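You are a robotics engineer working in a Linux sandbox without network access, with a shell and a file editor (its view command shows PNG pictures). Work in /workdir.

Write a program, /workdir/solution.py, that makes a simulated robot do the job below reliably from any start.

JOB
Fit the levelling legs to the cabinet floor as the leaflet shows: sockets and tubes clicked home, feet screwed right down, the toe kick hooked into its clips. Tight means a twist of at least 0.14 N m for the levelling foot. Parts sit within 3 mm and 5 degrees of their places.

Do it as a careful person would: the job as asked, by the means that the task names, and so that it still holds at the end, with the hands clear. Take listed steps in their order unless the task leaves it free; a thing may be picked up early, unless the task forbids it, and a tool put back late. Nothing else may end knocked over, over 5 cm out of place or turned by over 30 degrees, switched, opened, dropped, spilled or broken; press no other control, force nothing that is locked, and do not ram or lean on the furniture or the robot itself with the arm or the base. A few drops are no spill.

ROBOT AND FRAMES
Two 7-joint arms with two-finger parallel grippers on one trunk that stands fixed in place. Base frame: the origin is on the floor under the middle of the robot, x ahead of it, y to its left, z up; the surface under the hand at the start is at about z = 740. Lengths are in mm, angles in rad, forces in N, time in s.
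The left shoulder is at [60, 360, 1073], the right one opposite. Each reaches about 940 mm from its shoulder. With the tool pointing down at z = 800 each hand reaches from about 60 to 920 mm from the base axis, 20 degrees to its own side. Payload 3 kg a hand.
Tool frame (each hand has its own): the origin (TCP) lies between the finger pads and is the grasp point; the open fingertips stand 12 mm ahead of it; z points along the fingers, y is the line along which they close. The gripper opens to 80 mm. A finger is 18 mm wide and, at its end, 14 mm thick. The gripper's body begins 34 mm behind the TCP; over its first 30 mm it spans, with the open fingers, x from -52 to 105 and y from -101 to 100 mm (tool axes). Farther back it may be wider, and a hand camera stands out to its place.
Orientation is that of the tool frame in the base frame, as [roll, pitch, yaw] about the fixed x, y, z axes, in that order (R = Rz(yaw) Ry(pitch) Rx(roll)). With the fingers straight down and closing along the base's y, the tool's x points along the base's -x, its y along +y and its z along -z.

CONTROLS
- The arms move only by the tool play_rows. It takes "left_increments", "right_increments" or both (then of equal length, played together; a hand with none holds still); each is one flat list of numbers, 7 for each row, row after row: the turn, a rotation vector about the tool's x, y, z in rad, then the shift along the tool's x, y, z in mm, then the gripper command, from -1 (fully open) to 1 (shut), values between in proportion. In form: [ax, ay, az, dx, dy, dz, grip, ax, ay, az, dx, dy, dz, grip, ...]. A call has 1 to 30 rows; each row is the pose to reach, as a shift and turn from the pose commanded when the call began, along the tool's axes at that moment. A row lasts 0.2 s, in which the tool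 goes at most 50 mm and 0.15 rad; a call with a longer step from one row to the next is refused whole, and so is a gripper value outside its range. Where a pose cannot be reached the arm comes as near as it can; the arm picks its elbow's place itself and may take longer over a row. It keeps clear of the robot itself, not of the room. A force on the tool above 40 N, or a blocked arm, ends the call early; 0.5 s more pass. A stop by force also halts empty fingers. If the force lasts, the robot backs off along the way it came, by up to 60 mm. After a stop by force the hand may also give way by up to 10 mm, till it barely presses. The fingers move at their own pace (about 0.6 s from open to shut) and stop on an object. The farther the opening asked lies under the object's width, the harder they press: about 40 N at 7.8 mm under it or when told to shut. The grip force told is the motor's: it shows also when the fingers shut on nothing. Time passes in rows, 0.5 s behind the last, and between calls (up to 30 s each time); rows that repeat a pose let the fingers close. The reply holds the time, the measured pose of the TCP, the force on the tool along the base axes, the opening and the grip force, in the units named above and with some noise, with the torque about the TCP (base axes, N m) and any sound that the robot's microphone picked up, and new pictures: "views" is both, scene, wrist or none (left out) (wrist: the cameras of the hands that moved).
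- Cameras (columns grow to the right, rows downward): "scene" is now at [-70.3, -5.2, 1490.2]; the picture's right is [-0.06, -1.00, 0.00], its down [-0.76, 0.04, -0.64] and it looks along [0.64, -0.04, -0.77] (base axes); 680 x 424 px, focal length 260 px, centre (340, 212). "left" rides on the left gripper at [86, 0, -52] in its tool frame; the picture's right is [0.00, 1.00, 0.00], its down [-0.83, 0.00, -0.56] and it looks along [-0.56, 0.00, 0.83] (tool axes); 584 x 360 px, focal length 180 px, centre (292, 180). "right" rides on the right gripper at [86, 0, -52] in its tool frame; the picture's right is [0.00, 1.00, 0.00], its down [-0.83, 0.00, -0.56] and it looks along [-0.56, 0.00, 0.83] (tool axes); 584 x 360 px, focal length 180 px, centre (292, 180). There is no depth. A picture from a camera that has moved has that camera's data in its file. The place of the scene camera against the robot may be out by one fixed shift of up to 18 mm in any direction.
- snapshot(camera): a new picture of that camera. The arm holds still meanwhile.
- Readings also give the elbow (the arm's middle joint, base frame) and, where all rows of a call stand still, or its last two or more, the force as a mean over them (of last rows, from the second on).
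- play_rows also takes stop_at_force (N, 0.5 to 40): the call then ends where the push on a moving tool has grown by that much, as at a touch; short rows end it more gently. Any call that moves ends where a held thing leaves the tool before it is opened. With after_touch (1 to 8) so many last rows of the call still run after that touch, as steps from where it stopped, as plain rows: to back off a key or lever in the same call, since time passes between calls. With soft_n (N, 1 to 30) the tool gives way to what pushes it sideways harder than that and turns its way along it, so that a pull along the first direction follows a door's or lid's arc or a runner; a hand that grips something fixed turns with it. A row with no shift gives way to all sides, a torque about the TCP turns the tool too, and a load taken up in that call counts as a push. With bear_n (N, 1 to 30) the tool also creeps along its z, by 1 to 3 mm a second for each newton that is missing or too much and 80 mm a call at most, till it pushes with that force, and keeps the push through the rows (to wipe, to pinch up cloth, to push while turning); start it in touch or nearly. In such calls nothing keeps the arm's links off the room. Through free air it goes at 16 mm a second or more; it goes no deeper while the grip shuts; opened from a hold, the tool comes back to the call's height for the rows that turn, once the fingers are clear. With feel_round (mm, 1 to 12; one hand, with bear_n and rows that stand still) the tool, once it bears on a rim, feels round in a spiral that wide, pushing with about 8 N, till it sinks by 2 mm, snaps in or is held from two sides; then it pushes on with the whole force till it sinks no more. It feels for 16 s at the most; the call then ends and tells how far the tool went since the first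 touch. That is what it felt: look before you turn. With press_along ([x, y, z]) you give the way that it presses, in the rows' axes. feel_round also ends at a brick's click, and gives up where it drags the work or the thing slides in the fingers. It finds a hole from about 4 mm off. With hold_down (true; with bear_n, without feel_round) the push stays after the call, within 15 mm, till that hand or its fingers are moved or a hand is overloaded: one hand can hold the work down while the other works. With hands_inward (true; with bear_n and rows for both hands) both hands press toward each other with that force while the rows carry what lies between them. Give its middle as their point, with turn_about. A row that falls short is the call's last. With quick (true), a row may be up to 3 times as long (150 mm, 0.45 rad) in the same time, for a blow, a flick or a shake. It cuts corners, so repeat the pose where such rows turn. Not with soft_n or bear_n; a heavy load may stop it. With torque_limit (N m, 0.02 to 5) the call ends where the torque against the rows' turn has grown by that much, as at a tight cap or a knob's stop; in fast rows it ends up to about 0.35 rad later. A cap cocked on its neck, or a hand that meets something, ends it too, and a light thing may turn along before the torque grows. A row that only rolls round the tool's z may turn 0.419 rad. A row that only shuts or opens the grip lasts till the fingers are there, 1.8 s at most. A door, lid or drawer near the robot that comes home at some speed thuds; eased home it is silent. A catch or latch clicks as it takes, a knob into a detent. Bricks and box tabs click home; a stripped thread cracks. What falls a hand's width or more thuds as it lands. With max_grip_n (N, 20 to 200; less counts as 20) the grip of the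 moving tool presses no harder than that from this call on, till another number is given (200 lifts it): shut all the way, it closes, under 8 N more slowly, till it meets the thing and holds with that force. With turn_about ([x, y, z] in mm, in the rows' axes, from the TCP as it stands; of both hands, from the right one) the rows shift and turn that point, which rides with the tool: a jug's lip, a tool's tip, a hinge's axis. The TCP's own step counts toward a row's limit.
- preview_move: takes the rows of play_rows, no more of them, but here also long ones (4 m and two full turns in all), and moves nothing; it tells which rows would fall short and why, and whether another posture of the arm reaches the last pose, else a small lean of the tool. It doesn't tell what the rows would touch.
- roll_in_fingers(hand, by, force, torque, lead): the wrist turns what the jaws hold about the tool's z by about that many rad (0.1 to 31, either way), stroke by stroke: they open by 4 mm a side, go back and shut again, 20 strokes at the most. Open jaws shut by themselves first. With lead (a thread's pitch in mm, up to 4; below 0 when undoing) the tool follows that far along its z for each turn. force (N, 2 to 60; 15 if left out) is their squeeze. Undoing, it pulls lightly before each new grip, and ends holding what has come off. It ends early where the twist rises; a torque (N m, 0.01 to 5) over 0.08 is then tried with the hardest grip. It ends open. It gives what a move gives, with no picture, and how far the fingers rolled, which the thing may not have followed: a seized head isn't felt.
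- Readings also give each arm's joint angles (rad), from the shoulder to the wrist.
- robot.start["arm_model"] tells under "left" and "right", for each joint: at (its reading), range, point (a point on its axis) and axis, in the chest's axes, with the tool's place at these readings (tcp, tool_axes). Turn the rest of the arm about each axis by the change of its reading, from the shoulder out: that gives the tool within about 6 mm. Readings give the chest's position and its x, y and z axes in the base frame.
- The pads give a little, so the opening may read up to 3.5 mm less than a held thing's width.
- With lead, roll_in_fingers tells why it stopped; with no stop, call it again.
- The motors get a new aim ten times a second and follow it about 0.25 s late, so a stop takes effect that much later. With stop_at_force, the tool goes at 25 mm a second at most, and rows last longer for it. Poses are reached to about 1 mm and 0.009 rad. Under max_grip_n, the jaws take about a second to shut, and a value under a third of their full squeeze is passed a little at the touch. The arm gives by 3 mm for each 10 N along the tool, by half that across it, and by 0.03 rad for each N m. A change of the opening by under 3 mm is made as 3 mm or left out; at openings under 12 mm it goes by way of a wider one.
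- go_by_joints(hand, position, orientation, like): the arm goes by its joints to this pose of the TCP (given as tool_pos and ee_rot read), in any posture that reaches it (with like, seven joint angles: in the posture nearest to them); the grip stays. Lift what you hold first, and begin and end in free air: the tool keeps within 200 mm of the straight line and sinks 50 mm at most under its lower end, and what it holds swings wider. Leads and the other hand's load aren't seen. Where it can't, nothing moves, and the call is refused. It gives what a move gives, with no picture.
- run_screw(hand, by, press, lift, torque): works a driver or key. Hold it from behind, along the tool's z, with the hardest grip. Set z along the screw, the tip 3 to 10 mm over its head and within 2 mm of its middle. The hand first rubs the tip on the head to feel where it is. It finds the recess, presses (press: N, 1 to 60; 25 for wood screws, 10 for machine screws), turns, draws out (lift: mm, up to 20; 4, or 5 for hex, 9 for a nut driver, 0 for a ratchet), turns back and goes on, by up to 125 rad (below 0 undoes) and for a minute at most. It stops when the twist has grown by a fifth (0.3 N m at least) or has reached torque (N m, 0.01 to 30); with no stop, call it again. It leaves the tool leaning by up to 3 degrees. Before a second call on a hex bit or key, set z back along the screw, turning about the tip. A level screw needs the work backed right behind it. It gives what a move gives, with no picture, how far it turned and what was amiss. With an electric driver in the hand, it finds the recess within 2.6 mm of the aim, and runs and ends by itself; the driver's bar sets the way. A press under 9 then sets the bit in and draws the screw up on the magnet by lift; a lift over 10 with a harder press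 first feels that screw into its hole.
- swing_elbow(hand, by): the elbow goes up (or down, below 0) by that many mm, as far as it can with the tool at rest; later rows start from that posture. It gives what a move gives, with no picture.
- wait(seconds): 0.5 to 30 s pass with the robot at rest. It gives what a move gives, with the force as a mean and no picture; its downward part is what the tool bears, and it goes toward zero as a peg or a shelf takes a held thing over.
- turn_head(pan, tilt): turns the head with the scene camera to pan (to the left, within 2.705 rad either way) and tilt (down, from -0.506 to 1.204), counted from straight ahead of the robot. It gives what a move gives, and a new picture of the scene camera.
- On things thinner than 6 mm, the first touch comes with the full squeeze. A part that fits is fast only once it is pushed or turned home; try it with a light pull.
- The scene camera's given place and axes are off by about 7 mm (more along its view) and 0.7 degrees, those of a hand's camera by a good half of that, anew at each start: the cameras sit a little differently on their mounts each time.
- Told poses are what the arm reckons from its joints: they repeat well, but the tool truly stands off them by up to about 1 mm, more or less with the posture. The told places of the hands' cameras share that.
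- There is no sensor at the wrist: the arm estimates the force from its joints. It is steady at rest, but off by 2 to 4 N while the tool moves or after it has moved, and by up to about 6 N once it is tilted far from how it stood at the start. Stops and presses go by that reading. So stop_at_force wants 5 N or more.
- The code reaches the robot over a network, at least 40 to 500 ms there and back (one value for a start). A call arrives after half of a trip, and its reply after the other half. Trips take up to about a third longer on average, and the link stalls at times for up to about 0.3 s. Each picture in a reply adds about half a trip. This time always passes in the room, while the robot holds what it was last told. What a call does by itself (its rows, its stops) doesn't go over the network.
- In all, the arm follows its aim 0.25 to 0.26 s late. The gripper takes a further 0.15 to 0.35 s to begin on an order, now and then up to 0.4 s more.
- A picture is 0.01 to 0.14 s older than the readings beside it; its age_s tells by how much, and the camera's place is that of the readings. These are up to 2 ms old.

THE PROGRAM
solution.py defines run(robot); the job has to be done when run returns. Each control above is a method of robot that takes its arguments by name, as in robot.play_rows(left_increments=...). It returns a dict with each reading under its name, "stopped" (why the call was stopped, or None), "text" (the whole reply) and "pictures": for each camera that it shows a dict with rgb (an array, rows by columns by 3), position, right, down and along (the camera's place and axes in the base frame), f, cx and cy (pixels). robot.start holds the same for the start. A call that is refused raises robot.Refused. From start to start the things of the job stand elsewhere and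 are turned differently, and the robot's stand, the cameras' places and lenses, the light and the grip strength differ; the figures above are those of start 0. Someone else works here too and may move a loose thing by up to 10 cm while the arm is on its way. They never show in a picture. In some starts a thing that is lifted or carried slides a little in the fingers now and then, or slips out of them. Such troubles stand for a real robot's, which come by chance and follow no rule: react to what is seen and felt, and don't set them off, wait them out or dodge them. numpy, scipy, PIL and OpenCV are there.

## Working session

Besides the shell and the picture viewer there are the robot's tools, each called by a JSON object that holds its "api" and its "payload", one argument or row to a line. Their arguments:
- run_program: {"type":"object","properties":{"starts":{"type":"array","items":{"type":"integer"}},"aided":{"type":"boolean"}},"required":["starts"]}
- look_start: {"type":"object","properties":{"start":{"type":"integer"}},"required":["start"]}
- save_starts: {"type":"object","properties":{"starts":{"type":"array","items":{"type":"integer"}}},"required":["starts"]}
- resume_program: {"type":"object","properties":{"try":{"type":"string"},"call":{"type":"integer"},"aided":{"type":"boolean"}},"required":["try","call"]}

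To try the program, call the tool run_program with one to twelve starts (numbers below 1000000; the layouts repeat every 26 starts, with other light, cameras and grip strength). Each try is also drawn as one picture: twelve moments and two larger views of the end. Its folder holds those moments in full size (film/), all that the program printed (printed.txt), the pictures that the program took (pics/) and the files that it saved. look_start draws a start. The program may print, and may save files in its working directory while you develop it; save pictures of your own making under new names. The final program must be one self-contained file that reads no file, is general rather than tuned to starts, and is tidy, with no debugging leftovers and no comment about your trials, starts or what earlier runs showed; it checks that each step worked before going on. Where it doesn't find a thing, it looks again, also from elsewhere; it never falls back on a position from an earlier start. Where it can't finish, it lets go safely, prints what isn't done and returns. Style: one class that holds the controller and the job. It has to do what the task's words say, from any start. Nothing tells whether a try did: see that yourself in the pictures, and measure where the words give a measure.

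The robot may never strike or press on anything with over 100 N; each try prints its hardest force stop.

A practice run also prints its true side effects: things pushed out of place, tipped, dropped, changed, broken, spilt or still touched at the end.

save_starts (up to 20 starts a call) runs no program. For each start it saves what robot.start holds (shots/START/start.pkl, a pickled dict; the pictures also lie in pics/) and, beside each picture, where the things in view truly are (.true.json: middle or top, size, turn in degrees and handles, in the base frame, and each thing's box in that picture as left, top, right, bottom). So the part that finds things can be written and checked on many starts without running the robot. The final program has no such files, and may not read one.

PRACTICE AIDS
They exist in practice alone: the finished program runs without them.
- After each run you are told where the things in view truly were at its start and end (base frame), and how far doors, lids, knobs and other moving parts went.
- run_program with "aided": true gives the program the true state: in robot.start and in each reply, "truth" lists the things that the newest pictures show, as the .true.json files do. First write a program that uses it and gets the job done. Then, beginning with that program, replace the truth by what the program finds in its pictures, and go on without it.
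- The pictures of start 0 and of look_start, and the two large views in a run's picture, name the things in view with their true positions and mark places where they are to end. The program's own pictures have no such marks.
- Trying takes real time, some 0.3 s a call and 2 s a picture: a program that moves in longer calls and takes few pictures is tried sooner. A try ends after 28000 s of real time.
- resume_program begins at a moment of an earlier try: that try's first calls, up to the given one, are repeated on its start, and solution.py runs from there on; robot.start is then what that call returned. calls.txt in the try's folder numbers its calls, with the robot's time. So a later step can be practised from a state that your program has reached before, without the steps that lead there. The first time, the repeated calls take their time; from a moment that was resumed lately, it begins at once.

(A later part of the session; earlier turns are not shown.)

```bash
cd /workdir && cat src/e_job*
```

```text
    # ------------------------------------------------------------------------ planning

    def legs_with(self, kind):
        return [part.leg for part in self.fitted if part.kind == kind]

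    def open_legs(self, kind):
        """The legs that are ready for a kind of part and still lack it; clips go on the front ones."""
        ready = {'socket': range(4), 'tube': self.legs_with('socket')}.get(kind, self.legs_with('tube'))
        return [leg for leg in ready if leg not in self.legs_with(kind) and (kind != 'clip' or HOLES[leg, 0] < 0)]

    def seat(self, leg, height, yaw=np.pi):
        return self.panel.pose @ pose(HOLES[leg] + height * UP, turn(UP, yaw))

    def kick_seat(self, height):
        return self.panel.pose @ pose(KICK_SEAT + height * UP, turn(UP, -np.pi / 2))

    def postures(self, hand, tools, points):
        """For tool poses reached from behind and above: the postures on top, and the strain of the way."""
        backs = tools @ pose(-BACK_OFF * UP)
        tops = self.raised(backs, points)
        low, strain = self.inverse(hand, tools)
        middle, more = self.inverse(hand, backs, low)
        angles, most = self.inverse(hand, tops, middle)
        cramped = self.clearance(carried(tops, points), self.fixtures) < 15
        return angles, np.where(cramped, np.inf, np.maximum(strain, np.maximum(more, most)))

    def best_fit(self, hand, kind, within):
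        """The easiest leg and turn at which a hand can fit a part that it holds so, or none."""
        yaws = [np.pi] if kind == 'clip' else np.arange(16) * np.pi / 8
        choices = list(product(self.open_legs(kind), yaws))
        tools = np.array([self.seat(leg, SHAPES[kind].home, yaw) @ np.linalg.inv(within) for leg, yaw in choices])
        points = np.vstack([hand_points(60.0), apply(within, skin_of(kind))])
        tops = self.raised(shifted(tools, (SHAPES[kind].entry - SHAPES[kind].home + LOOK_RISE) * UP), points)
        low, strain = self.inverse(hand, tools)
        angles, more = self.inverse(hand, tops, low)
        strain = np.maximum(strain, more) + 0.5 * (1 + tools[:, 0, 0])
        for k in np.argsort(strain):
            leg, yaw = choices[k]
            others = [thing for thing in self.things() if getattr(thing, 'leg', None) != leg]
            if np.isfinite(strain[k]) and self.clearance(carried(tools[k:k + 1], hand_points(60.0)), others)[0] > 5:
                return Record(cost=strain[k], leg=leg, yaw=yaw, angles=angles[k])
        return None

    def best_rest(self, hand, part, grip, rest, choosy=True):
        """The easiest free place on the panel where a hand can leave a part, if choosy for a better pick; or none."""
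        spots = grid(range(-110, 111, 44), range(-110, 111, 55), [0])
        spots = apply(self.panel.pose, spots[np.linalg.norm(spots[:, None] - HOLES, axis=2).min(1) > 55])
        others = self.things(part, self.panel)
        spots = spots[self.clearance(spots[:, None] + 30 * UP, others, 90) > 40]
        places = np.array([pose(spot, turn(UP, yaw)) @ rest.pose for spot in spots
                           for yaw in np.arange(12) * np.pi / 6]).reshape(-1, 4, 4)
        tools = places @ grip.tool
        points = np.vstack([hand_points(grip.width + 16), apply(np.linalg.inv(grip.tool), skin_of(part.kind))])
        gaps = np.min([self.clearance(carried(tools @ pose(-back * UP), points), others) for back in (0, BACK_OFF)], 0)
        places, tools, gaps = places[gaps > 10], tools[gaps > 10], gaps[gaps > 10]
        if not len(places):
            return None
        angles, strain = self.postures(hand, tools, points)
        costs = strain + (25 - gaps) / 8
        for k in np.argsort(costs)[:60]:
            if np.isfinite(costs[k]) and (not choosy or self.leads_on(part, places[k], rest.picks)):
                return Record(cost=costs[k], pose=places[k], angles=angles[k])
        return None

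    def leads_on(self, part, placed, picks):
        """Whether a part left at a pose is easy to take in a grip with fewer picks to come."""
        better = [grip for grip in grips(part.kind) if grip.picks < picks]
        tools = np.array([grasp.tool for grasp in self.grasps(part, placed, better) if grasp.gap > 3.9])
        return len(tools) and any(self.postures(hand, tools, hand_points(80.0))[1].min() < 2 for hand in HANDS)

    def leeway(self, part, tools, opening, most):
        """The room round the open hand on its way to each of some tool poses and up from them."""
        gaps = np.where((tilt(tools) > 114) & (abs(tools[:, 2, 1]) < 0.55), most, 0.0)
        for back, rise in ((0, 0), (18, 0), (BACK_OFF, 0), (0, 20), (0, 50), (BACK_OFF, 25), (BACK_OFF, 60)):
            live = np.flatnonzero(gaps > 2)
            clouds = carried(shifted(tools[live] @ pose(-back * UP), rise * UP), hand_points(opening))
            gaps[live] = np.minimum(gaps[live], self.clearance(clouds, self.things(part), 12))
        return gaps

    def risk(self, part, tool, gap):
        """The cost of a grasp for being tight, slanted or like one that has failed."""
        again = sum(np.linalg.norm(tool - failed, axis=0)[:3].max() < 0.45 and apart(tool, failed)[0] < 30
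                    for failed in self.failed_grasps)
        return ((12 - gap) / 3.2) ** 2 + ((180 - tilt(tool)) / 40) ** 2 + 6 * tool[2, 1] ** 2 + 5 * again + 3 * part.tries

    def grasps(self, part, placed, among, plays=(11, 24)):
        """The grasps of a part at a pose, in some grips and with some play in the fingers, that the room allows."""
        found = []
        for width, opening in {(grip.width, min(grip.width + play, 80)) for grip in among for play in plays}:
            choices = [(grip, frame @ grip.tool) for grip in among if grip.width == width
                       for frame in ([placed] if part.kind == 'clip' or grip.rough else spun(placed))]
            gaps = self.leeway(part, np.array([tool for _, tool in choices]), opening, (opening - width) / 2)
            found += [Record(part=part, grip=grip, tool=tool, opening=opening, gap=gap, risk=self.risk(part, tool, gap))
                      for (grip, tool), gap in zip(choices, gaps) if gap > 2]
        return found

    def scoops(self, part):
        """Rough or narrow grasps that take a part out of a tight corner."""
        if part.kind != 'clip':
            part.pose = levelled(part.pose)
        found = self.grasps(part, part.pose, rough_grips(part.kind, part.pose), (5, 11, 20))
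        for grasp in found:
            grasp.grip.rests = rests_for(part.kind, grasp.grip.tool, grasp.grip.width)
        return found + self.grasps(part, part.pose, grips(part.kind), (6,))

    def plan(self, grasps):
        """The best next pick among some grasps of a kind of part: to fit one, or to set one down better."""
        plans = []
        for hand in HANDS:
            fits, best = {}, {}
            for grasp in grasps:
                if not grasp.grip.rough and not grasp.grip.picks and id(grasp.grip) not in fits:
                    fits[id(grasp.grip)] = self.best_fit(hand, grasp.part.kind, np.linalg.inv(grasp.grip.tool))
                fit = fits.get(id(grasp.grip))
                for rest in [None] if fit else grasp.grip.rests[:2]:
                    cost = grasp.grip.cost + grasp.risk + (rest or fit).cost
                    key = (id(grasp.part), rest and rest.picks, *np.round(grasp.tool[:3, 1:3], 2).ravel())
                    if key not in best or cost < best[key].cost:
                        best[key] = Record(**vars(grasp), cost=cost, hand=hand, rest=rest)
            if best:
                choices = list(best.values())
                angles, strain = self.postures(hand, np.array([plan.tool for plan in choices]), hand_points(80.0))
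                for plan, posture, cost in zip(choices, angles, strain):
                    plan.angles, plan.cost = posture, plan.cost + cost
                plans += [plan for plan in choices if np.isfinite(plan.cost)]
        chosen, places = None, {}
        for plan in sorted(plans, key=lambda plan: plan.cost):
            if chosen and plan.cost > chosen.cost - 1:
                break
            if plan.rest:
                key = (plan.hand, id(plan.rest))
                if key not in places:
                    places[key] = self.best_rest(plan.hand, plan.part, plan.grip, plan.rest)
                plan.place = places[key]
                plan.cost += plan.place.cost if plan.place else np.inf
            if np.isfinite(plan.cost) and (chosen is None or plan.cost < chosen.cost):
                chosen = plan
        return chosen

    def next_plan(self, parts):
        """The best next pick among some parts of a kind, by a proper grip unless that is risky."""
        plans = [self.plan([grasp for part in parts for grasp in self.grasps(part, part.pose, grips(part.kind))])]
        if plans[0] is None or plans[0].risk > 8:
            plans.append(self.plan([grasp for part in parts for grasp in self.scoops(part)]))
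        return min(filter(None, plans), key=lambda plan: plan.cost, default=None)

    # ------------------------------------------------------------------------ handling

    def width(self, hand):
        return self.state[hand + '_width']

    def check_hold(self, hand):
        if abs(self.width(hand) - self.held[hand].width) > 7:
            raise Lost

    def height(self, hand):
        """How high over the foot of its seat the held part is."""
        load = self.held[hand]
        return (self.measured(hand) @ load.within)[2, 3] - load.seat[2, 3]

    def pick(self, plan):
        """Take a part as planned, after checking it from close by; false if the plan no longer suits."""
        hand, part, planned = plan.hand, plan.part, plan.part.pose
        if not self.travel(hand, plan.angles):
            self.failed_grasps.append(plan.tool)
            return False
        self.set_opening(hand, plan.opening)
        views = [self.look(hand)]
        if not self.undisturbed(views[0]):
            raise Lost(*views)
        arrived = self.glide(hand, plan.tool @ pose(-BACK_OFF * UP))
        views.append(self.look(hand))
        if not self.confirm(part, views) or not self.undisturbed(views[1]):
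            raise Lost(views[1])
        tool = part.pose @ np.linalg.inv(planned) @ plan.tool
        gap = self.clearance(apply(tool, hand_points(plan.opening))[None], self.things(part))[0]
        moved, turned = apart(planned, part.pose)
        if moved > 12 or turned > 10 or gap < 1.5 or not arrived or not self.reach(hand, tool @ pose(-22 * UP)):
            self.failed_grasps += [plan.tool] * int(moved < 2)
            self.rise(hand)
            return False
        if not self.glide(hand, tool, 6, stop_at_force=9):
            self.failed_grasps.append(plan.tool)
            self.withdraw(hand)
            raise Lost
        self.set_opening(hand, 0)
        self.loose, self.fixtures = ([thing for thing in group if thing is not part] for group in (self.loose, self.fixtures))
        self.held[hand] = Record(part=part, width=plan.grip.width, within=np.linalg.inv(plan.grip.tool),
                                 down=-tool[2, :3])
        if plan.grip.rough and self.width(hand) > 8:
            self.held[hand].width = float(round(self.width(hand)))
        if abs(self.width(hand) - self.held[hand].width) > 6:
            self.failed_grasps.append(plan.tool)
            self.let_go(hand)
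            raise Lost
        self.lift(hand, 25, 8)
        self.check_hold(hand)
        self.rise(hand)
        return True

    def withdraw(self, hand):
        """Draw the open hand back along its fingers, then up."""
        self.glide(hand, self.measured(hand) @ pose(-BACK_OFF * UP), 12)
        self.rise(hand)

    def unload(self, hand):
        """Ease off a push till the hand barely presses."""
        for _ in range(4):
            force = self.state[hand + '_ft_force'][2]
            if force < 4:
                return
            self.lift(hand, 0.36 * force, 4)

    def let_go(self, hand):
        width, self.held[hand] = max(self.held[hand].width, self.width(hand)), None
        self.set_opening(hand, round(width) + 16)
        self.withdraw(hand)

    def carry(self, hand, angles):
        """Carry the held part to a posture; false if that is not reached."""
        self.check_hold(hand)
        arrived = self.travel(hand, angles)
        self.check_hold(hand)
        return arrived

    def hover(self, hand, placed):
        """Carry the held part to above a pose; false if that is not reached."""
        tool = placed @ np.linalg.inv(self.held[hand].within)
        angles, strain = self.postures(hand, tool[None], self.load_points(hand))
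        return np.isfinite(strain[0]) and self.carry(hand, angles[0])

    def set_down(self, hand, place):
        """Lower the held part to a place till it stands there, and let it go; false if the place is not reached."""
        load = self.held[hand]
        if not self.carry(hand, place.angles):
            return False
        margin = 9 if self.look_in_hand(hand) else 30
        goal = place.pose @ np.linalg.inv(load.within)
        if not self.reach(hand, shifted(goal, margin * UP)):
            self.rise(hand)
            return False
        self.check_hold(hand)
        self.glide(hand, shifted(goal, -7 * UP), 1.5, stop_at_force=6)
        self.check_hold(hand)
        self.unload(hand)
        load.part.pose, load.part.views, load.part.seen_from = place.pose, [], []
        self.loose.append(load.part)
        self.let_go(hand)
        return True

    def put_aside(self, hand):
        """Put the toe kick back in its holder, or another held part on the panel in the best rest there is."""
        load = self.held[hand]
        self.rise(hand)
        grip = Record(tool=np.linalg.inv(load.within), width=load.width)
        if load.part is self.kick:
            holder = next(thing.pose for thing in self.fixtures if thing.kind == 'holder')
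            if self.hover(hand, holder):
                self.look_in_hand(hand)
                self.slide_in(hand, shifted(holder, -SHAPES['kick'].home * UP))
        else:
            places = (self.best_rest(hand, load.part, grip, rest, choosy) for choosy in (True, False)
                      for rest in rests_for(load.part.kind, grip.tool, grip.width))
            if any(place and self.set_down(hand, place) for place in places):
                return
        self.lift(hand, BENCH_Z + 15 - self.measured(hand)[2, 3], 5, stop_at_force=6)
        self.leave(hand)
        raise Lost

    def bear(self, hand, force, rows, **options):
        """Push down with a force."""
        down = (self.measured(hand)[:3, :3].T @ -UP).tolist()
        self.play(hand, [np.eye(4)] * rows, bear_n=force, press_along=down, **options)
        self.check_hold(hand)

    def sink(self, hand):
        """Let the held part down under a light push till it goes no farther."""
        for _ in range(8):
            before = self.height(hand)
            self.bear(hand, 8, 10)
            deep = self.height(hand) < SHAPES[self.held[hand].part.kind].rest + 2
            if before - self.height(hand) < 1 or (deep and self.state[hand + '_ft_force'][2] > 6):
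                return

    def slide_in(self, hand, seat):
        """Slide the held part lightly into a seat, given as a pose at its foot; false if it will not go."""
        load = self.held[hand]
        load.seat, shape = seat, SHAPES[load.part.kind]
        above = shifted(seat, (shape.entry + 6) * UP) @ np.linalg.inv(load.within)
        for aside in (0, 4, -4):
            if not self.reach(hand, above @ pose([aside, 0, 0])):
                return False
            self.sink(hand)
            if self.height(hand) > shape.entry - 6:
                self.bear(hand, 10, 8, feel_round=4)
                self.sink(hand)
            if self.height(hand) < shape.rest + 5.5:
                return True
            self.unload(hand)
            self.lift(hand, above[2, 3] - self.measured(hand)[2, 3], 5)
        return False

    def fit(self, hand):
        """Fit the held part to a leg, or else set it down for another try."""
        load = self.held[hand]
        kind = load.part.kind
        finish = {'clip': self.leave, 'foot': self.screw_down}.get(kind, self.click_home)
        for _ in range(2):
            fit = self.best_fit(hand, kind, load.within)
            view = fit and self.carry(hand, fit.angles) and self.look_in_hand(hand)
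            if not view or tilt(load.part.pose) > 20:
                break
            self.track_panel(view, load.part)
            load.snaps, load.leg = self.snaps, fit.leg
            if self.slide_in(hand, self.seat(fit.leg, 0, fit.yaw)) and finish(hand):
                self.fitted.append(Record(kind=kind, leg=fit.leg, pose=self.seat(fit.leg, SHAPES[kind].home), views=[]))
                return
            if self.held[hand] is None:
                raise Lost
            self.rise(hand)
        self.put_aside(hand)

    def click_home(self, hand):
        """Push the held part harder and harder till it is heard to snap in."""
        load = self.held[hand]
        for force in (16, 22, 27, 30, 30):
            self.bear(hand, force, 8)
            if self.snaps > load.snaps:
                return self.leave(hand)
        self.unload(hand)
        load.part.vote = 0.0
        return False

    def leave(self, hand):
        self.unload(hand)
        self.let_go(hand)
        return True

    def screw_down(self, hand):
        """Turn the foot in from the middle of its tube till it is tight."""
        self.unload(hand)
        load, self.held[hand] = self.held[hand], None
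        self.set_opening(hand, load.width + 14)
        axes = tool_axes(heading(-self.measured(hand)[:3, 0]))
        self.reach(hand, pose(self.seat(load.leg, SHAPES['foot'].rest + 13)[:3, 3], axes))
        rolled, tight = 0.0, False
        while rolled < 45 and not tight:
            self.state = self.robot.roll_in_fingers(hand=hand, by=22, lead=2.5, torque=TIGHT)
            rolled += max(self.state['fingers rolled'], 1)
            tight = 'torque' in (self.state['stopped'] or '')
        self.opening[hand] = 80.0
        self.withdraw(hand)
        return tight

    def skew_of(self, clip):
        """Look at a fitted clip and give the angle by which its pocket is off the front."""
        hand = 'left' if clip.pose[1, 3] > self.panel.pose[1, 3] else 'right'
        views = [self.look_over(hand, apply(clip.pose, POCKET), yaw, pitch, 200) for yaw, pitch in ((0, 0), (0.5, 0.2))]
        views = [screened(view, [part for part in self.fitted if part.kind == 'foot']) for view in views if view]
        starts = [self.seat(clip.leg, SHAPES['clip'].home, np.pi + skew) for skew in np.arange(-3, 4) * 0.25]
        clip.pose, share = max((fit_outline(views, 'clip', start, [0.3] * 3 + [0.002, 0.002, 0.3], (5, 3, 2, 2))
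                                for start in starts), key=lambda entry: entry[1])
        if share < 0.25:
            raise Unfinished('a clip does not show on its tube')
        return heading(self.panel.pose[:3, :3].T @ -clip.pose[:3, 0])

    def nudge(self, tools, opening, width, by=0.0):
        """Close the fingers on a fitted part at the easiest of some tool poses, shift it and let go."""
        ways = [(hand, tool, *self.postures(hand, tool[None], hand_points(opening))) for hand in HANDS for tool in tools]
        hand, tool, angles, strain = min(ways, key=lambda way: way[3][0])
        if np.isfinite(strain[0]) and self.travel(hand, angles[0]):
            self.set_opening(hand, opening)
            if self.reach(hand, tool @ pose(-BACK_OFF * UP)) and self.reach(hand, tool):
                self.set_opening(hand, width)
                self.glide(hand, shifted(self.measured(hand), by), 1, stop_at_force=15)
                self.set_opening(hand, opening)
            self.withdraw(hand)

    def square_clips(self):
        """Check the fitted clips, and turn a skew pocket to the front by closing the fingers on it."""
        for clip in [part for part in self.fitted if part.kind == 'clip']:
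            for _ in range(3):
                if abs(self.skew_of(clip)) < 0.05:
                    break
                front = self.seat(clip.leg, SHAPES['clip'].home)
                axes = tool_axes(heading(-front[:3, 0]), np.radians(30))
                self.nudge([pose(apply(front, POCKET), axes) @ pose(-5 * UP)], 80, 28)

    def hang_kick(self):
        """Take the toe kick by its top edge and lower its hooks into the clips, or else put it back."""
        if self.kick is None:
            raise Lost
        ends = np.array([self.kick.pose, self.kick_seat(SHAPES['kick'].home)])
        ways = [(hand, hold, *self.postures(hand, ends @ hold, hand_points(40.0))) for hand in HANDS for hold in KICK_HOLDS]
        hand, hold, angles, strain = min(ways, key=lambda way: way[3].max())
        grip = Record(tool=hold, width=12.0, rough=False)
        plan = Record(hand=hand, part=self.kick, tool=self.kick.pose @ hold, grip=grip, opening=40.0, angles=angles[0])
        if not np.isfinite(strain.max()) or not self.pick(plan):
            raise Lost
        for _ in range(3):
            if self.hover(hand, ends[0]):
                self.look_in_hand(hand)
            before = shifted(self.kick_seat(SHAPES['kick'].entry + 6), [-8, 0, 0])
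            if (self.hover(hand, before) and self.reach(hand, before @ np.linalg.inv(self.held[hand].within))
                    and self.slide_in(hand, self.kick_seat(0))):
                self.bear(hand, 16, 8)
                self.kick.pose, self.kick.leg = ends[1], None
                self.fitted.append(self.kick)
                self.leave(hand)
                return
            self.rise(hand)
        self.put_aside(hand)

    def centre_kick(self):
        """Check how the toe kick hangs, and slide it along till it is flush with the panel's sides."""
        for attempt in range(4):
            target = self.kick_seat(70)[:3, 3]
            view = self.look_over('right', target, 0, 0.1 * attempt) or self.look_over('left', target, 0, 0.1 * attempt)
            if view is None:
                continue
            self.track_panel(view)
            home = self.kick_seat(SHAPES['kick'].home)
            placed = best_shift([view], 'kick', home, np.outer(np.arange(-12, 13), home[:3, 0]), 2)[0]
            placed, share = fit_outline([view], 'kick', placed, [3, 1, 1, 0.01, 0.01, 0.01], (5, 4, 3, 2))
            along, *across = (np.linalg.inv(home) @ placed)[:3, 3]
            if share > 0.25 and abs(along) < (1 if attempt < 3 else 2) and np.linalg.norm(across) < 3:
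                return
            if share > 0.25:
                self.nudge(shifted(home, along * home[:3, 0]) @ KICK_HOLDS, 40, 0, -along * home[:3, 0])
        raise Unfinished('the toe kick was not seen to sit right in its clips')

    # ------------------------------------------------------------------------ the job

    def advance(self, kind):
        """Make one pick that brings a part of a kind nearer to being fitted."""
        parts = [part for part in self.loose if part.kind == kind]
        for part in parts if kind == 'tube' else ():
            self.look_into(part)
        plan = self.next_plan(parts)
        if plan is None:
            raise Lost
        if not self.pick(plan):
            plan.part.tries += 1
        elif plan.rest is None:
            self.fit(plan.hand)
        elif not self.set_down(plan.hand, plan.place):
            self.put_aside(plan.hand)

    def fit_all(self, kind, count):
        """Fit every part of a kind, finding the parts anew whenever one is not where it was."""
        for _ in range(4 + 8 * count):
            if len(self.legs_with(kind)) == count:
                return
            try:
                self.hang_kick() if kind == 'kick' else self.advance(kind)
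            except Lost as lost:
                self.free_hands()
                self.survey(*lost.args)
                if self.surveys > MOST_SURVEYS or all(thing.kind != kind for thing in self.loose + self.fixtures):
                    break
        if len(self.legs_with(kind)) < count:
            raise Unfinished(f'{len(self.legs_with(kind))} of {count} {kind} parts are fitted, and none of the later steps')

    def free_hands(self):
        """Set down whatever is still in the fingers, and lift the open hands clear."""
        for hand in [hand for hand in HANDS if hand not in self.parked]:
            self.unload(hand)
            while self.held[hand] and self.width(hand) > 5:
                self.held[hand].width = float(round(self.width(hand)))
                with suppress(Lost):
                    self.put_aside(hand)
            self.held[hand] = None
            self.rise(hand)
            self.set_opening(hand, 80)

    def survey_bench(self):
        for hand in HANDS:
            self.park(hand)
        views = [view for hand in HANDS[::-1] for view in self.calibrate(hand)]
        views = [self.develop(view) for view in views]
        self.find_fixtures(views)
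        self.find_kick(views)
        self.loose = self.find_parts(views)
        if self.missing():
            self.survey(*views)

    def work(self):
        try:
            self.survey_bench()
            for kind, count in NEEDED.items():
                self.fit_all(kind, count)
                self.square_clips()
            self.fit_all('kick', 1)
            self.centre_kick()
        except (Unfinished, self.robot.Refused) as reason:
            print('Not done:', reason)
            self.free_hands()
        for hand in HANDS:
            self.park(hand)


def run(robot):
    LegFitter(robot).work()
```

```bash
cd /workdir && cat src/b_vision.py src/c_motion.py
```

```text
# ---------------------------------------------------------------------------- pictures

def project(view, points):
    seen = (points - view.place) @ view.axes
    return seen[..., :2] / np.maximum(seen[..., 2:], 1.0) * view.f + view.centre


def sample(image, pixels):
    """Bilinear samples, from 0 to 1, of an image of bytes at an array of pixel positions; zero outside it."""
    flat = pixels.reshape(-1, 2).astype(np.float32)
    padded = np.concatenate([flat, np.zeros((-len(flat) % 512 or 512, 2), np.float32)])
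    values = cv2.remap(image, padded.reshape(-1, 512, 2), None, cv2.INTER_LINEAR) / np.float32(255)
    return values.reshape((-1,) + image.shape[2:])[:len(flat)].reshape(pixels.shape[:-1] + image.shape[2:])


def as_bytes(values):
    return np.round(255 * np.clip(values, 0, 1)).astype(np.uint8)


def ramp(values, zero, one):
    return np.clip((values - zero) / (one - zero), 0, 1)


def cover(view, blocks, grow=0):
    """The pixels that convex blocks cover, as a mask of bytes."""
    mask = np.zeros(view.raw.shape[:2], np.uint8)
    for block in blocks:
        hull = cv2.convexHull(np.round(project(view, block) * 8).astype(np.int32))
        cv2.fillConvexPoly(mask, hull, 255, shift=3)
    return cv2.dilate(mask, np.ones((2 * grow + 1,) * 2))


def placed_pieces(kind, placed):
    return [apply(placed, piece) for piece in pieces(kind)]


def screened(view, things):
    """The view with whatever some things cover taken as unseen."""
    covered = cover(view, [piece for thing in things for piece in placed_pieces(thing.kind, thing.pose)], 3)
    return Record(**{**vars(view), 'visible': view.visible & ~covered})


def tones_of(rgb, neutral):
    """How much each pixel looks like each material; neutral marks the grey panel, whose colour counts as 1."""
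    red, green, blue = cv2.GaussianBlur(rgb, (0, 0), 0.9).transpose(2, 0, 1)
    light, warmth = (red + green + blue) / 3, (red - blue) / (red + blue + 0.2)
    plain = ramp(warmth, 0.22, 0.10)
    bluish = np.where(neutral, ramp(cv2.GaussianBlur(warmth, (0, 0), 1.0), -0.003, -0.022), ramp(warmth, 0.13, 0.02))
    tones = {'plain': plain * ramp(light, 0.15, 0.35),
             'black': plain * np.where(neutral, ramp(light, 0.7, 0.25), ramp(light, 0.85, 0.42)),
             'grey': bluish * ramp(light, 0.25, 0.5),
             'orange': ramp((red - green) / (red + green + 0.1), 0.17, 0.29),
             'wood': (1 - plain) * ramp(blue, 0.3, 0.7),
             'white': plain * ramp(light, 0.9, 1.4),
             'blue': blue / 1.3}
    return {name: as_bytes(tone) for name, tone in tones.items()}


def outline(view, kind, placed, spacing=2.0):
    """Points on the outline of a thing as the view sees it, and their outward normals in the picture."""
    hulls = []
    for points in placed_pieces(kind, placed):
        pixels = project(view, points)
        order = cv2.convexHull(pixels.astype(np.float32), returnPoints=False)[:, 0]
        sides = np.roll(pixels[order], -1, 0) - pixels[order]
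        hulls.append((points[order], pixels[order], sides, unit(sides[:, ::-1] * [1, -1])))
    found = []
    for hull in hulls:
        points, _, sides, normals = hull
        lengths = np.linalg.norm(sides, axis=1) + 1e-9
        ends = np.cumsum(lengths)
        along = np.arange(0, ends[-1], max(spacing, ends[-1] / 400))
        k = np.searchsorted(ends, along)
        spots = points[k] + (np.roll(points, -1, 0) - points)[k] * (1 - (ends[k] - along) / lengths[k])[:, None]
        free = (spots - view.place) @ view.axes[:, 2] > 20
        for other in hulls:
            if other is not hull:
                free &= (project(view, spots) @ other[3].T - (other[1] * other[3]).sum(1)).max(1) > 0
        found.append(np.hstack([spots, normals[k]])[free])
    found = np.vstack(found)
    return found[:, :3], found[:, 3:]


def edges(view, tone, pixels, normals, reach):
    """How far out along each normal the best edge lies, and where that is a clear, visible one.

    An edge counts for the fall in a material's tone across it, and for any contrast that runs its way.
    """
    offsets = np.arange(-reach - 2, reach + 2.1, 0.25)
    line, at = pixels[:, None] + normals[:, None] * offsets[:, None], offsets[2:-2]
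    profile, colours = sample(tone, line), sample(view.rgb, line)
    along = normals[:, None, ::-1] * [1, -1]
    change = np.linalg.norm(colours[:, :-4] - colours[:, 4:], axis=2)
    drift = np.linalg.norm(sample(view.rgb, line[:, 2:-2] + along) - sample(view.rgb, line[:, 2:-2] - along), axis=2)
    contrast = np.clip((change - 0.75 * drift) / (colours[:, 2:-2].mean(2) + 0.1), 0, 0.5)
    strength = profile[:, :-4] - profile[:, 4:] + 0.6 * contrast
    peak = (strength * (1 - 0.4 * (at / reach) ** 2))[:, 6:-6].argmax(1) + 6
    near = abs(at - at[peak][:, None]) < 1.6
    weight = np.clip(change * near - 0.6 * (change * near).max(1, keepdims=True), 0, None) + 1e-9 * near
    hidden = ((sample(view.visible, line)[:, 2:-2] < 0.99) & near).any(1)
    return (weight * at).sum(1) / weight.sum(1), (strength[np.arange(len(peak)), peak] > 0.12) & ~hidden


def fit_outline(views, kind, placed, slack, reaches, expected=None, frame=None):
    """The pose whose outline lies on the edges in the views, and the share of the outline that does.

    Slack is how far it may be from the expected pose, along and about the axes of a frame.
    Both are the first guess unless given.
    """
    expected = placed if expected is None else expected
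    frame = expected if frame is None else frame
    into, stiffness, share = np.linalg.inv(frame), np.diag(1 / np.asarray(slack, float) ** 2), 0.0
    for reach in reaches:
        rows, misses, seen = [np.zeros((0, 6))], [np.zeros(0)], 0
        for view in views:
            points, normals = outline(view, kind, placed)
            pixels = project(view, points)
            shown = sample(view.visible, pixels) > 0.99
            if shown.sum() < 8:
                continue
            points, normals, pixels = points[shown], normals[shown], pixels[shown]
            depth = (points - view.place) @ view.axes[:, 2:]
            zoom = np.clip(200 / np.median(depth), 1, 2.2)
            offset, clear = edges(view, view.tones[SHAPES[kind].tone], pixels, normals, reach * zoom)
            pull = np.column_stack([normals * view.f, -((pixels - view.centre) * normals).sum(1)]) / depth / zoom
            pull = pull @ view.axes.T @ frame[:3, :3]
            rows.append(np.hstack([pull, np.cross(apply(into, points), pull)])[clear])
            misses.append(offset[clear] / zoom)
            seen += len(points)
        rows, misses = np.vstack(rows), np.concatenate(misses)
        moved = into @ placed @ np.linalg.inv(expected) @ frame
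        moved, step = np.concatenate([moved[:3, 3], rotvec(moved[:3, :3])]), np.zeros(6)
        for scale in (reach, 0.4 * reach, 0.25 * reach):
            weight = 1 / (1 + ((misses - rows @ step) / scale) ** 2) ** 2
            step = np.linalg.solve(rows.T * weight @ rows + stiffness, rows.T @ (weight * misses) - stiffness @ moved)
        placed = frame @ pose(step[:3], turn(step[3:], 1)) @ into @ placed
        share = (abs(misses - rows @ step) < 0.9).sum() / max(seen, 20)
    return placed, share


def fit_lying(views, kind, placed, play, reaches):
    """Like fit_outline for a loose part with some play along x, y and z; it lies in a rest if the views allow."""
    lean = 0.02 * play[0]
    placed, share = fit_outline(views, kind, placed, [*play, lean, lean, lean], reaches, frame=pose(placed[:3, 3]))
    odd = min((rest - tilt(placed) for rest in SHAPES[kind].rests), key=abs)
    if abs(odd) < 12:
        even = pose(placed[:3, 3], turn(levelled(placed)[:3, 1], np.radians(odd)) @ placed[:3, :3])
        even, most = fit_outline(views, kind, even, [*play, 1e-4, 1e-4, lean], (2, 2), frame=pose(even[:3, 3]))
        if most > share - 0.05:
            return even, most
    return placed, share


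def fit_held(view, kind, expected):
    """Like fit_outline for a part in the fingers, which may have shifted or pivoted a little between the pads."""
    slack, fits = [0.6, 0.1, 0.6, 0.003, 0.03, 0.05 if kind == 'clip' else 0.003], []
    for x, z, lean in sorted(grid([-6, 0, 6], [-6, 0, 6], [-0.3, 0, 0.3]), key=lambda slip: abs(slip) @ [1, 1, 25]):
        placed = view.tool @ pose([x, 0, z], turn([0, 1, 0], lean)) @ np.linalg.inv(view.tool) @ expected
        placed = fit_outline([view], kind, placed, slack, (7, 5, 3), frame=view.tool)[0]
        placed, share = fit_outline([view], kind, placed, slack, (2, 2), expected, view.tool)
        fits.append((placed, share - np.dot(apart(placed, expected), [0.015, 0.004])))
        if fits[-1][1] > 0.65:
            break
    return max(fits, key=lambda fit: fit[1])


def best_shift(views, kind, placed, shifts, width):
    """The shifted pose with the most contrast across its outline, and that contrast."""
    total, count = np.zeros(len(shifts)), 0
    for view in views:
        points, normals = outline(view, kind, placed, 4.0)
        pixels = project(view, points + shifts[:, None])
        across = normals * width * view.f / np.linalg.norm(points - view.place, axis=1, keepdims=True)
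        inner, outer = (sample(view.tones[SHAPES[kind].tone], pixels + side * across) for side in (-1, 1))
        shown = sample(view.visible, pixels - across) * sample(view.visible, pixels + across)
        total += ((inner - outer) * shown).sum(1)
        count += shown.sum(1)
    contrast = total / (count + 0.2 * np.max(count) + 10)
    return shifted(placed, shifts[contrast.argmax()]), contrast.max()


def aim_view(view, mount):
    """Set the view's true place and axes from the told ones and the error of the camera's mount."""
    view.place = view.told[:3, 3] + view.told[:3, :3] @ mount[:3]
    view.axes = view.told[:3, :3] @ turn(mount[3:], 1)


def panel_marks(panel):
    """Points on the rims of the holes and the panel's edges, and neighbours along and outward."""
    rim, run = circle(1, 0, 20), np.linspace(-0.95, 0.95, 25)[:, None]
    points, outward = [hole + HOLE_RADIUS * rim for hole in HOLES], [-rim] * 4
    for side in circle(1, 0, 4):
        points.append((side + run * np.cross(UP, side)) * [*PANEL_HALF, 0])
        outward.append(np.tile(side, (len(run), 1)))
    points, outward = np.vstack(points), np.vstack(outward)
    return [apply(panel, points + 0.1 * step) for step in (0, np.cross(UP, outward), outward)]


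def fit_panel(views, panel, mount, mount_slack, reaches):
    """The panel's pose and the camera's mount that agree best with the views, and the share of edges that fit."""
    def level(values):
        return pose(values[:3], turn(UP, values[3]))

    def misses(values, found):
        points = panel_marks(level(values))[0]
        parts = [(values - start) / slack]
        for view, (pixels, normals, clear) in zip(views, found):
            aim_view(view, values[4:])
            parts.append(((project(view, points[clear]) - pixels[clear]) * normals[clear]).sum(1))
        return np.concatenate(parts)

    start = np.concatenate([panel[:3, 3], [heading(panel[:3, 0])], mount])
    slack = np.concatenate([[30, 30, 3 if mount_slack > 0.5 else 0.02, 0.3], mount_slack * np.repeat([8, 0.01], 3)])
    values = start
    for reach in reaches:
        found = []
        for view in views:
            aim_view(view, values[4:])
            pixels, along, outward = (project(view, points) for points in panel_marks(level(values)))
            normals = unit((along - pixels)[:, ::-1] * [1, -1])
            normals *= np.sign(((outward - pixels) * normals).sum(1, keepdims=True))
            offset, clear = edges(view, view.tones['blue'], pixels, normals, reach)
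            found.append((pixels + normals * offset[:, None], normals, clear))
        result = least_squares(misses, values, args=(found,), loss='cauchy', f_scale=0.15 * reach, x_scale=slack)
        values = result.x
    return level(values), values[4:], np.mean(abs(misses(values, found)) < 0.7)


def best_views(views, place, count):
    """The views that show the most of the space round a place, from nearest and most nearly above."""
    def worth(view):
        shown = sample(view.visible, project(view, place + np.vstack([circle(30, 0, 12), circle(12, 0, 6)]))).mean()
        ray = view.place - place
        return (shown - 0.4) * unit(ray)[2] / max(np.linalg.norm(ray), 200)

    return [view for view in sorted(views, key=worth, reverse=True)[:count] if worth(view) > 0]


def blobs(views, tone, low, high):
    """Places between two corners of the bench where all views agree that there is a material."""
    xs, ys = np.arange(low[0], high[0], 4.0), np.arange(low[1], high[1], 4.0)
    evidence = np.zeros((len(xs), len(ys)), np.float32)
    for level in (BENCH_Z + 15, BENCH_Z + 33, BENCH_Z + 50):
        marks = sum(sample(np.dstack([view.tones[tone] & view.visible, view.visible]),
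                           project(view, grid(xs, ys, [level]))) for view in views)
        share = (marks[:, 0] / (marks[:, 1] + 0.2)).reshape(evidence.shape)
        evidence = np.maximum(evidence, cv2.GaussianBlur(share, (0, 0), 1.6))
    found = []
    while evidence.max() > 0.5 and len(found) < 24:
        i, k = np.unravel_index(evidence.argmax(), evidence.shape)
        found.append(np.array([xs[i], ys[k], BENCH_Z]))
        cv2.circle(evidence, (int(k), int(i)), 9, 0, -1)
    return found


def filled(views, kind, placed, taken=()):
    """How much of a part's picture has its material and is not explained by the parts taken."""
    good = area = 0
    for view in views:
        mask = cover(view, placed_pieces(kind, placed)) & view.visible
        others = cover(view, [piece for part in taken for piece in placed_pieces(part.kind, part.pose)])
        good += (mask & ~others & view.tones[SHAPES[kind].tone]).sum()
        area += mask.sum()
    return good / (area + 255)


def guesses_at(views, kind, place):
    """The best fits of a kind of part, lying in any way near a place, on the bench or on a board."""
    shifts, fits = grid(np.arange(-20, 21, 4), np.arange(-20, 21, 4), [0, 18]), []
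    for rest in SHAPES[kind].rests:
        if kind == 'tube' and rest == 180:
            continue
        span = np.pi if kind == 'tube' else 2 * np.pi
        yaws = [0] if rest % 180 == 0 and kind != 'clip' else np.arange(12) * span / 12
        rough = [best_shift(views[:3], kind, resting(kind, rest, yaw, place), shifts, 3) for yaw in yaws]
        for placed, contrast in sorted(rough, key=lambda entry: -entry[1])[:2]:
            if contrast > 0.2:
                placed = fit_lying(views, kind, placed, [20, 20, 0.1], (6, 5, 4))[0]
                fits.append(fit_lying(views, kind, placed, [20, 20, 20], (4, 3, 2, 2)))
    return [Record(kind=kind, pose=placed, score=share * filled(views, kind, placed), views=views)
            for placed, share in fits]


def bore_shows(view, mouth):
    """Above zero where the view shows a dark bore in a tube's end, below where it shows the end closed."""
    rim = project(view, apply(mouth, circle(12, 0, 24)))
    if unit(view.place - mouth[:3, 3]) @ mouth[:3, 2] < 0.25 or sample(view.visible, rim).min() < 0.99:
        return 0.0
    core = project(view, apply(mouth, np.vstack([circle(radius, 0, 12) for radius in (2, 4, 6)])))
    depth = (np.median(sample(view.rgb, rim)) + 0.005) / (np.percentile(sample(view.rgb, core), 30) + 0.005)
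    size = min(cv2.minAreaRect(rim.astype(np.float32))[1])
    return (ramp(size, 7, 12) + ramp(size, 16, 24)) * np.clip(2 * np.log(depth / 2.6), -1, 1.5)


class LegFitter:
    """The controller and the job."""

    def __init__(self, robot):
        self.robot = robot
        self.state = robot.start
        self.arms = robot.start['arm_model']
        self.chest = pose(robot.start['chest position'], squared(robot.start['chest axes']))
        self.offset = {hand: np.zeros(3) for hand in HANDS}
        self.mount = {hand: np.zeros(6) for hand in HANDS}
        self.white = {hand: np.full(3, 128.0) for hand in HANDS}
        self.opening = {hand: 80.0 for hand in HANDS}
        self.held = {hand: None for hand in HANDS}
        self.parked = set()
        self.panel = self.kick = self.leaflet = None
        self.fixtures, self.loose, self.fitted = [], [], []
        self.failed_grasps = []
        self.surveys = self.snaps = 0

    # ------------------------------------------------------------------------ kinematics

    def measured(self, hand):
        axes = Rotation.from_euler('xyz', self.state[hand + '_ee_rot']).as_matrix()
        return pose(self.state[hand + '_tool_pos'] + self.offset[hand], axes)

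    def joints(self, hand):
        return np.array(self.state[hand + '_joint angles'], float)

    def shoulder(self, hand):
        return apply(self.chest, self.arms[hand]['point'][0])

    def forward(self, hand, angles):
        """Tool poses, joint places and joint axes for rows of joint angles."""
        arm = self.arms[hand]
        axes = np.tile(self.chest[:3, :3], (len(angles), 1, 1))
        origin = np.tile(self.chest[:3, 3] + self.offset[hand], (len(angles), 1))
        places, lines = [], []
        for i in range(7):
            point, (x, y, z) = np.array(arm['point'][i]), unit(arm['axis'][i])
            cross = np.array([[0, -z, y], [z, 0, -x], [-y, x, 0]])
            change = (angles[:, i] - arm['at'][i])[:, None, None]
            places.append(axes @ point + origin)
            lines.append(axes @ [x, y, z])
            axes = axes @ (np.eye(3) + np.sin(change) * cross + (1 - np.cos(change)) * (cross @ cross))
            origin = places[-1] - axes @ point
        tools = np.tile(np.eye(4), (len(angles), 1, 1))
        tools[:, :3, :3] = axes @ squared(arm['tool_axes'])
        tools[:, :3, 3] = axes @ np.array(arm['tcp']) + origin
        return tools, np.stack(places, 1), np.stack(lines, 1)

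    @staticmethod
    def errors(tools, goals):
        spin = rotvec(goals[:, :3, :3] @ tools[:, :3, :3].transpose(0, 2, 1))
        return np.hstack([(goals[:, :3, 3] - tools[:, :3, 3]) / 300, spin])

    def inverse(self, hand, goals, seeds=None):
        """Joint angles for the poses, and the strain of each posture (infinite out of reach).

        Without seeds the posture is an easy one with the elbow up; with seeds it is the
        nearest to them, as the arm itself would take it.
        """
        low, high = np.array(self.arms[hand]['range']).T
        low[3] = 0.52
        angles = self.easy_postures(hand, goals) if seeds is None else seeds.copy()
        for i in range(36 if seeds is None else 14):
            tools, places, lines = self.forward(hand, angles)
            levers = np.cross(lines, tools[:, None, :3, 3] - places) / 300
            jacobian = np.concatenate([levers, lines], 2).transpose(0, 2, 1)
            drift = np.zeros_like(angles)
            if seeds is None and i < 28:
                drift = np.clip(low + 0.55 - angles, 0, None) - np.clip(angles - high + 0.55, 0, None)
                drift[:, 3] = 0
                drift = 0.5 * drift - 0.08 * angles * [0, 0, 1, 0, 0.5, 0, 0]
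            wanted = self.errors(tools, goals)[..., None] - jacobian @ drift[..., None]
            normal = jacobian @ jacobian.transpose(0, 2, 1) + 4e-4 * np.eye(6)
            step = (jacobian.transpose(0, 2, 1) @ np.linalg.solve(normal, wanted))[..., 0] + drift
            step *= np.minimum(1, 0.4 / (abs(step).max(1, keepdims=True) + 1e-9))
            angles = np.clip(angles + step, low + 0.03, high - 0.03)
        tools, places, _ = self.forward(hand, angles)
        missed = np.linalg.norm(self.errors(tools, goals), axis=1) > 0.003
        room = np.minimum(angles - low, high - angles)
        strain = (np.clip(0.5 - room, 0, None) ** 2).sum(1) * 12 + 0.25 * angles[:, 2] ** 2 + 0.1 * angles[:, 4] ** 2
        odd = (abs(angles[:, [0, 2]]).max(1) > 1.7) | (angles[:, 1] < -0.7)
        cramped = self.clearance(places[:, 5:], self.fixtures, 85) < 85
        cramped |= np.linalg.norm(places[:, 4] - self.shoulder(OTHER[hand]), axis=1) < 300
        return angles, np.where(missed | odd | cramped, np.inf, strain)

    def easy_postures(self, hand, goals):
        """Elbow-up postures that face the poses, with the last joint turned to suit them."""
        arm = self.arms[hand]
        reach = goals[:, :3, 3] - 200 * goals[:, :3, 2] - self.shoulder(hand)
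        angles = np.tile([0.0, 0.45, 0.0, 1.95, 0.0, 0.75, 0.0], (len(goals), 1))
        angles[:, 0] = np.arctan2(reach[:, 1], reach[:, 0]) * np.sign(arm['axis'][0][2])
        tools, _, lines = self.forward(hand, angles)
        left = tools[:, :3, :3].transpose(0, 2, 1) @ goals[:, :3, :3]
        twist = np.arctan2(left[:, 1, 0] - left[:, 0, 1], left[:, 0, 0] + left[:, 1, 1])
        twist *= np.sign((lines[:, 6] * tools[:, :3, 2]).sum(1))
        middle = np.mean(arm['range'][6])
        angles[:, 6] = np.clip((twist - middle + np.pi) % (2 * np.pi) - np.pi + middle, *arm['range'][6])
        return angles

    # ------------------------------------------------------------------------ room

    def things(self, *without):
        return [thing for thing in self.fixtures + self.loose + self.fitted
                if all(thing is not other for other in without)]

    @staticmethod
    def clearance(clouds, things, most=25.0):
        """For each cloud of points its distance from the things and the bench, up to a limit."""
        low, high, rows = clouds.min(1), clouds.max(1), np.swapaxes(clouds, 1, 2)
        gaps = np.minimum(2.5 * (low[:, 2] - BENCH_Z), most).astype(float)
        for thing in things:
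            box = apply(thing.pose, bulk_corners(thing.kind)).astype(np.float32)
            first, last = box.min(0) - most, box.max(0) + most
            near = np.flatnonzero((high > first).all(1) & (low < last).all(1) & (gaps > 0))
            if not len(near):
                continue
            cloud, point = np.nonzero(((rows[near] > first[:, None]) & (rows[near] < last[:, None])).all(1))
            points = apply(np.linalg.inv(thing.pose), clouds[near[cloud], point])
            np.minimum.at(gaps, near[cloud], distance(bulk(thing.kind), points))
        return gaps

    def load_points(self, hand):
        """Points over the hand and what it holds, in the tool's frame."""
        load = self.held[hand]
        if load is None:
            return hand_points(self.opening[hand])
        return np.vstack([hand_points(load.width), apply(load.within, skin_of(load.part.kind))])

    @staticmethod
    def raised(tools, points):
        """The tool poses lifted till the points pass over everything on the bench."""
        lowest = carried(tools, points)[..., 2].min(1)
        return shifted(tools, np.outer(np.clip(CLEAR_Z - lowest, 0, None), UP))

    # ------------------------------------------------------------------------ moving

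    def play(self, hand, steps, **options):
        """Play rows: poses relative to the commanded one, in the tool's axes; false if they were stopped."""
        grip = 1 - self.opening[hand] / 40
        rows = [float(x) for step in steps for x in (*rotvec(step[:3, :3]), *step[:3, 3], grip)]
        self.state = self.robot.play_rows(**{hand + '_increments': rows}, views='none', **options)
        self.snaps += 'snap' in self.state['text']
        return not self.state['stopped']

    def trace(self, hand, tools, **options):
        return self.play(hand, np.linalg.inv(self.measured(hand)) @ tools, **options)

    def glide(self, hand, goal, stride=20.0, **options):
        """Go straight to a pose; false if the move was stopped."""
        way = np.linalg.inv(self.measured(hand)) @ goal
        spin = rotvec(way[:3, :3])
        count = int(np.clip(max(np.linalg.norm(way[:3, 3]) / stride, np.linalg.norm(spin) / 0.1) + 1, 1, 30))
        shares = np.arange(1, count + 1) / count
        return self.play(hand, [pose(way[:3, 3] * s, turn(spin, s)) for s in shares], **options)

    def lift(self, hand, by, stride, **options):
        return self.glide(hand, shifted(self.measured(hand), by * UP), stride, **options)

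    def reach(self, hand, goal):
        """Go warily to a pose in free air and take out what error remains; false if it is not reached."""
        for _ in range(3):
            free = self.glide(hand, goal, 10, stop_at_force=12)
            miss = apart(self.measured(hand), goal)[0]
            if not free or not 1 < miss < 4:
                break
        return miss < 2.5

    def set_opening(self, hand, width):
        self.opening[hand] = float(min(width, 80))
        self.play(hand, [np.eye(4)] * 5)

    def swing(self, hand, angles):
        """Go by the joints to a posture, or by rows the same way if that is refused; false if it is not reached."""
        tools = self.forward(hand, np.linspace(self.joints(hand), angles, 61))[0]
        place, euler = tools[-1, :3, 3] - self.offset[hand], Rotation.from_matrix(tools[-1, :3, :3]).as_euler('xyz')
        try:
            self.state = self.robot.go_by_joints(hand=hand, position=place.tolist(), orientation=euler.tolist(),
                                                 like=angles.tolist())
        except self.robot.Refused:
            for leg in np.split(tools[1:], 4):
                if not self.trace(hand, leg) or apart(self.measured(hand), leg[-1])[0] > 12:
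                    return False
        return apart(self.measured(hand), tools[-1])[0] < 12

    def route(self, hand, start, goal, depth=3):
        """Postures that lead clear of everything from one posture to another, or none."""
        postures = np.linspace(start, goal, 17)
        tools, joints, _ = self.forward(hand, postures)
        places = tools[:, :3, 3]
        gaps = self.clearance(carried(tools, self.load_points(hand)), self.things())
        gaps = np.minimum(gaps, self.clearance(joints[:, 5:], self.fixtures, 100) - 75)
        stray = np.linalg.norm(places - np.linspace(places[0], places[-1], 17), axis=1).max()
        sinks = min(places[0, 2], places[-1, 2]) - places[:, 2].min()
        if stray < 110 and sinks < 30 and gaps.min() >= min(20, gaps[0] - 2, gaps[-1] - 2):
            return [goal]
        for detour in ([0, 0, 25], [-70, 0, 60], [-150, 0, 100]) if depth else ():
            middle = pose((places[0] + places[-1]) / 2 + detour, tools[8, :3, :3])
            angles, strain = self.inverse(hand, middle[None], postures[8:9])
            first = np.isfinite(strain[0]) and self.route(hand, start, angles[0], depth - 1)
            second = first and self.route(hand, angles[0], goal, depth - 1)
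            if second:
                return first + second
        return None

    def travel(self, hand, angles):
        """Carry the hand over the bench to a posture, with the other arm out of the way."""
        if hand in self.parked:
            self.park(OTHER[hand])
        self.parked.discard(hand)
        return self.follow(hand, angles)

    def follow(self, hand, angles):
        postures = self.route(hand, self.joints(hand), angles)
        return bool(postures) and all(self.swing(hand, posture) for posture in postures)

    def rise(self, hand):
        """Lift the hand straight up till it and its load pass over everything on the bench."""
        goal = self.raised(self.measured(hand)[None], self.load_points(hand))[0]
        return apart(goal, self.measured(hand))[0] < 3 or self.glide(hand, goal, 25)

    def park(self, hand):
        if hand not in self.parked:
            self.rise(hand)
            place = self.shoulder(hand) * [1, 1, 0] + [270, 260 * SIDE[hand], 1010]
            angles = self.inverse(hand, pose(place, tool_axes(0.4 * SIDE[hand]))[None])[0][0]
            if self.follow(hand, angles):
                self.parked.add(hand)
```

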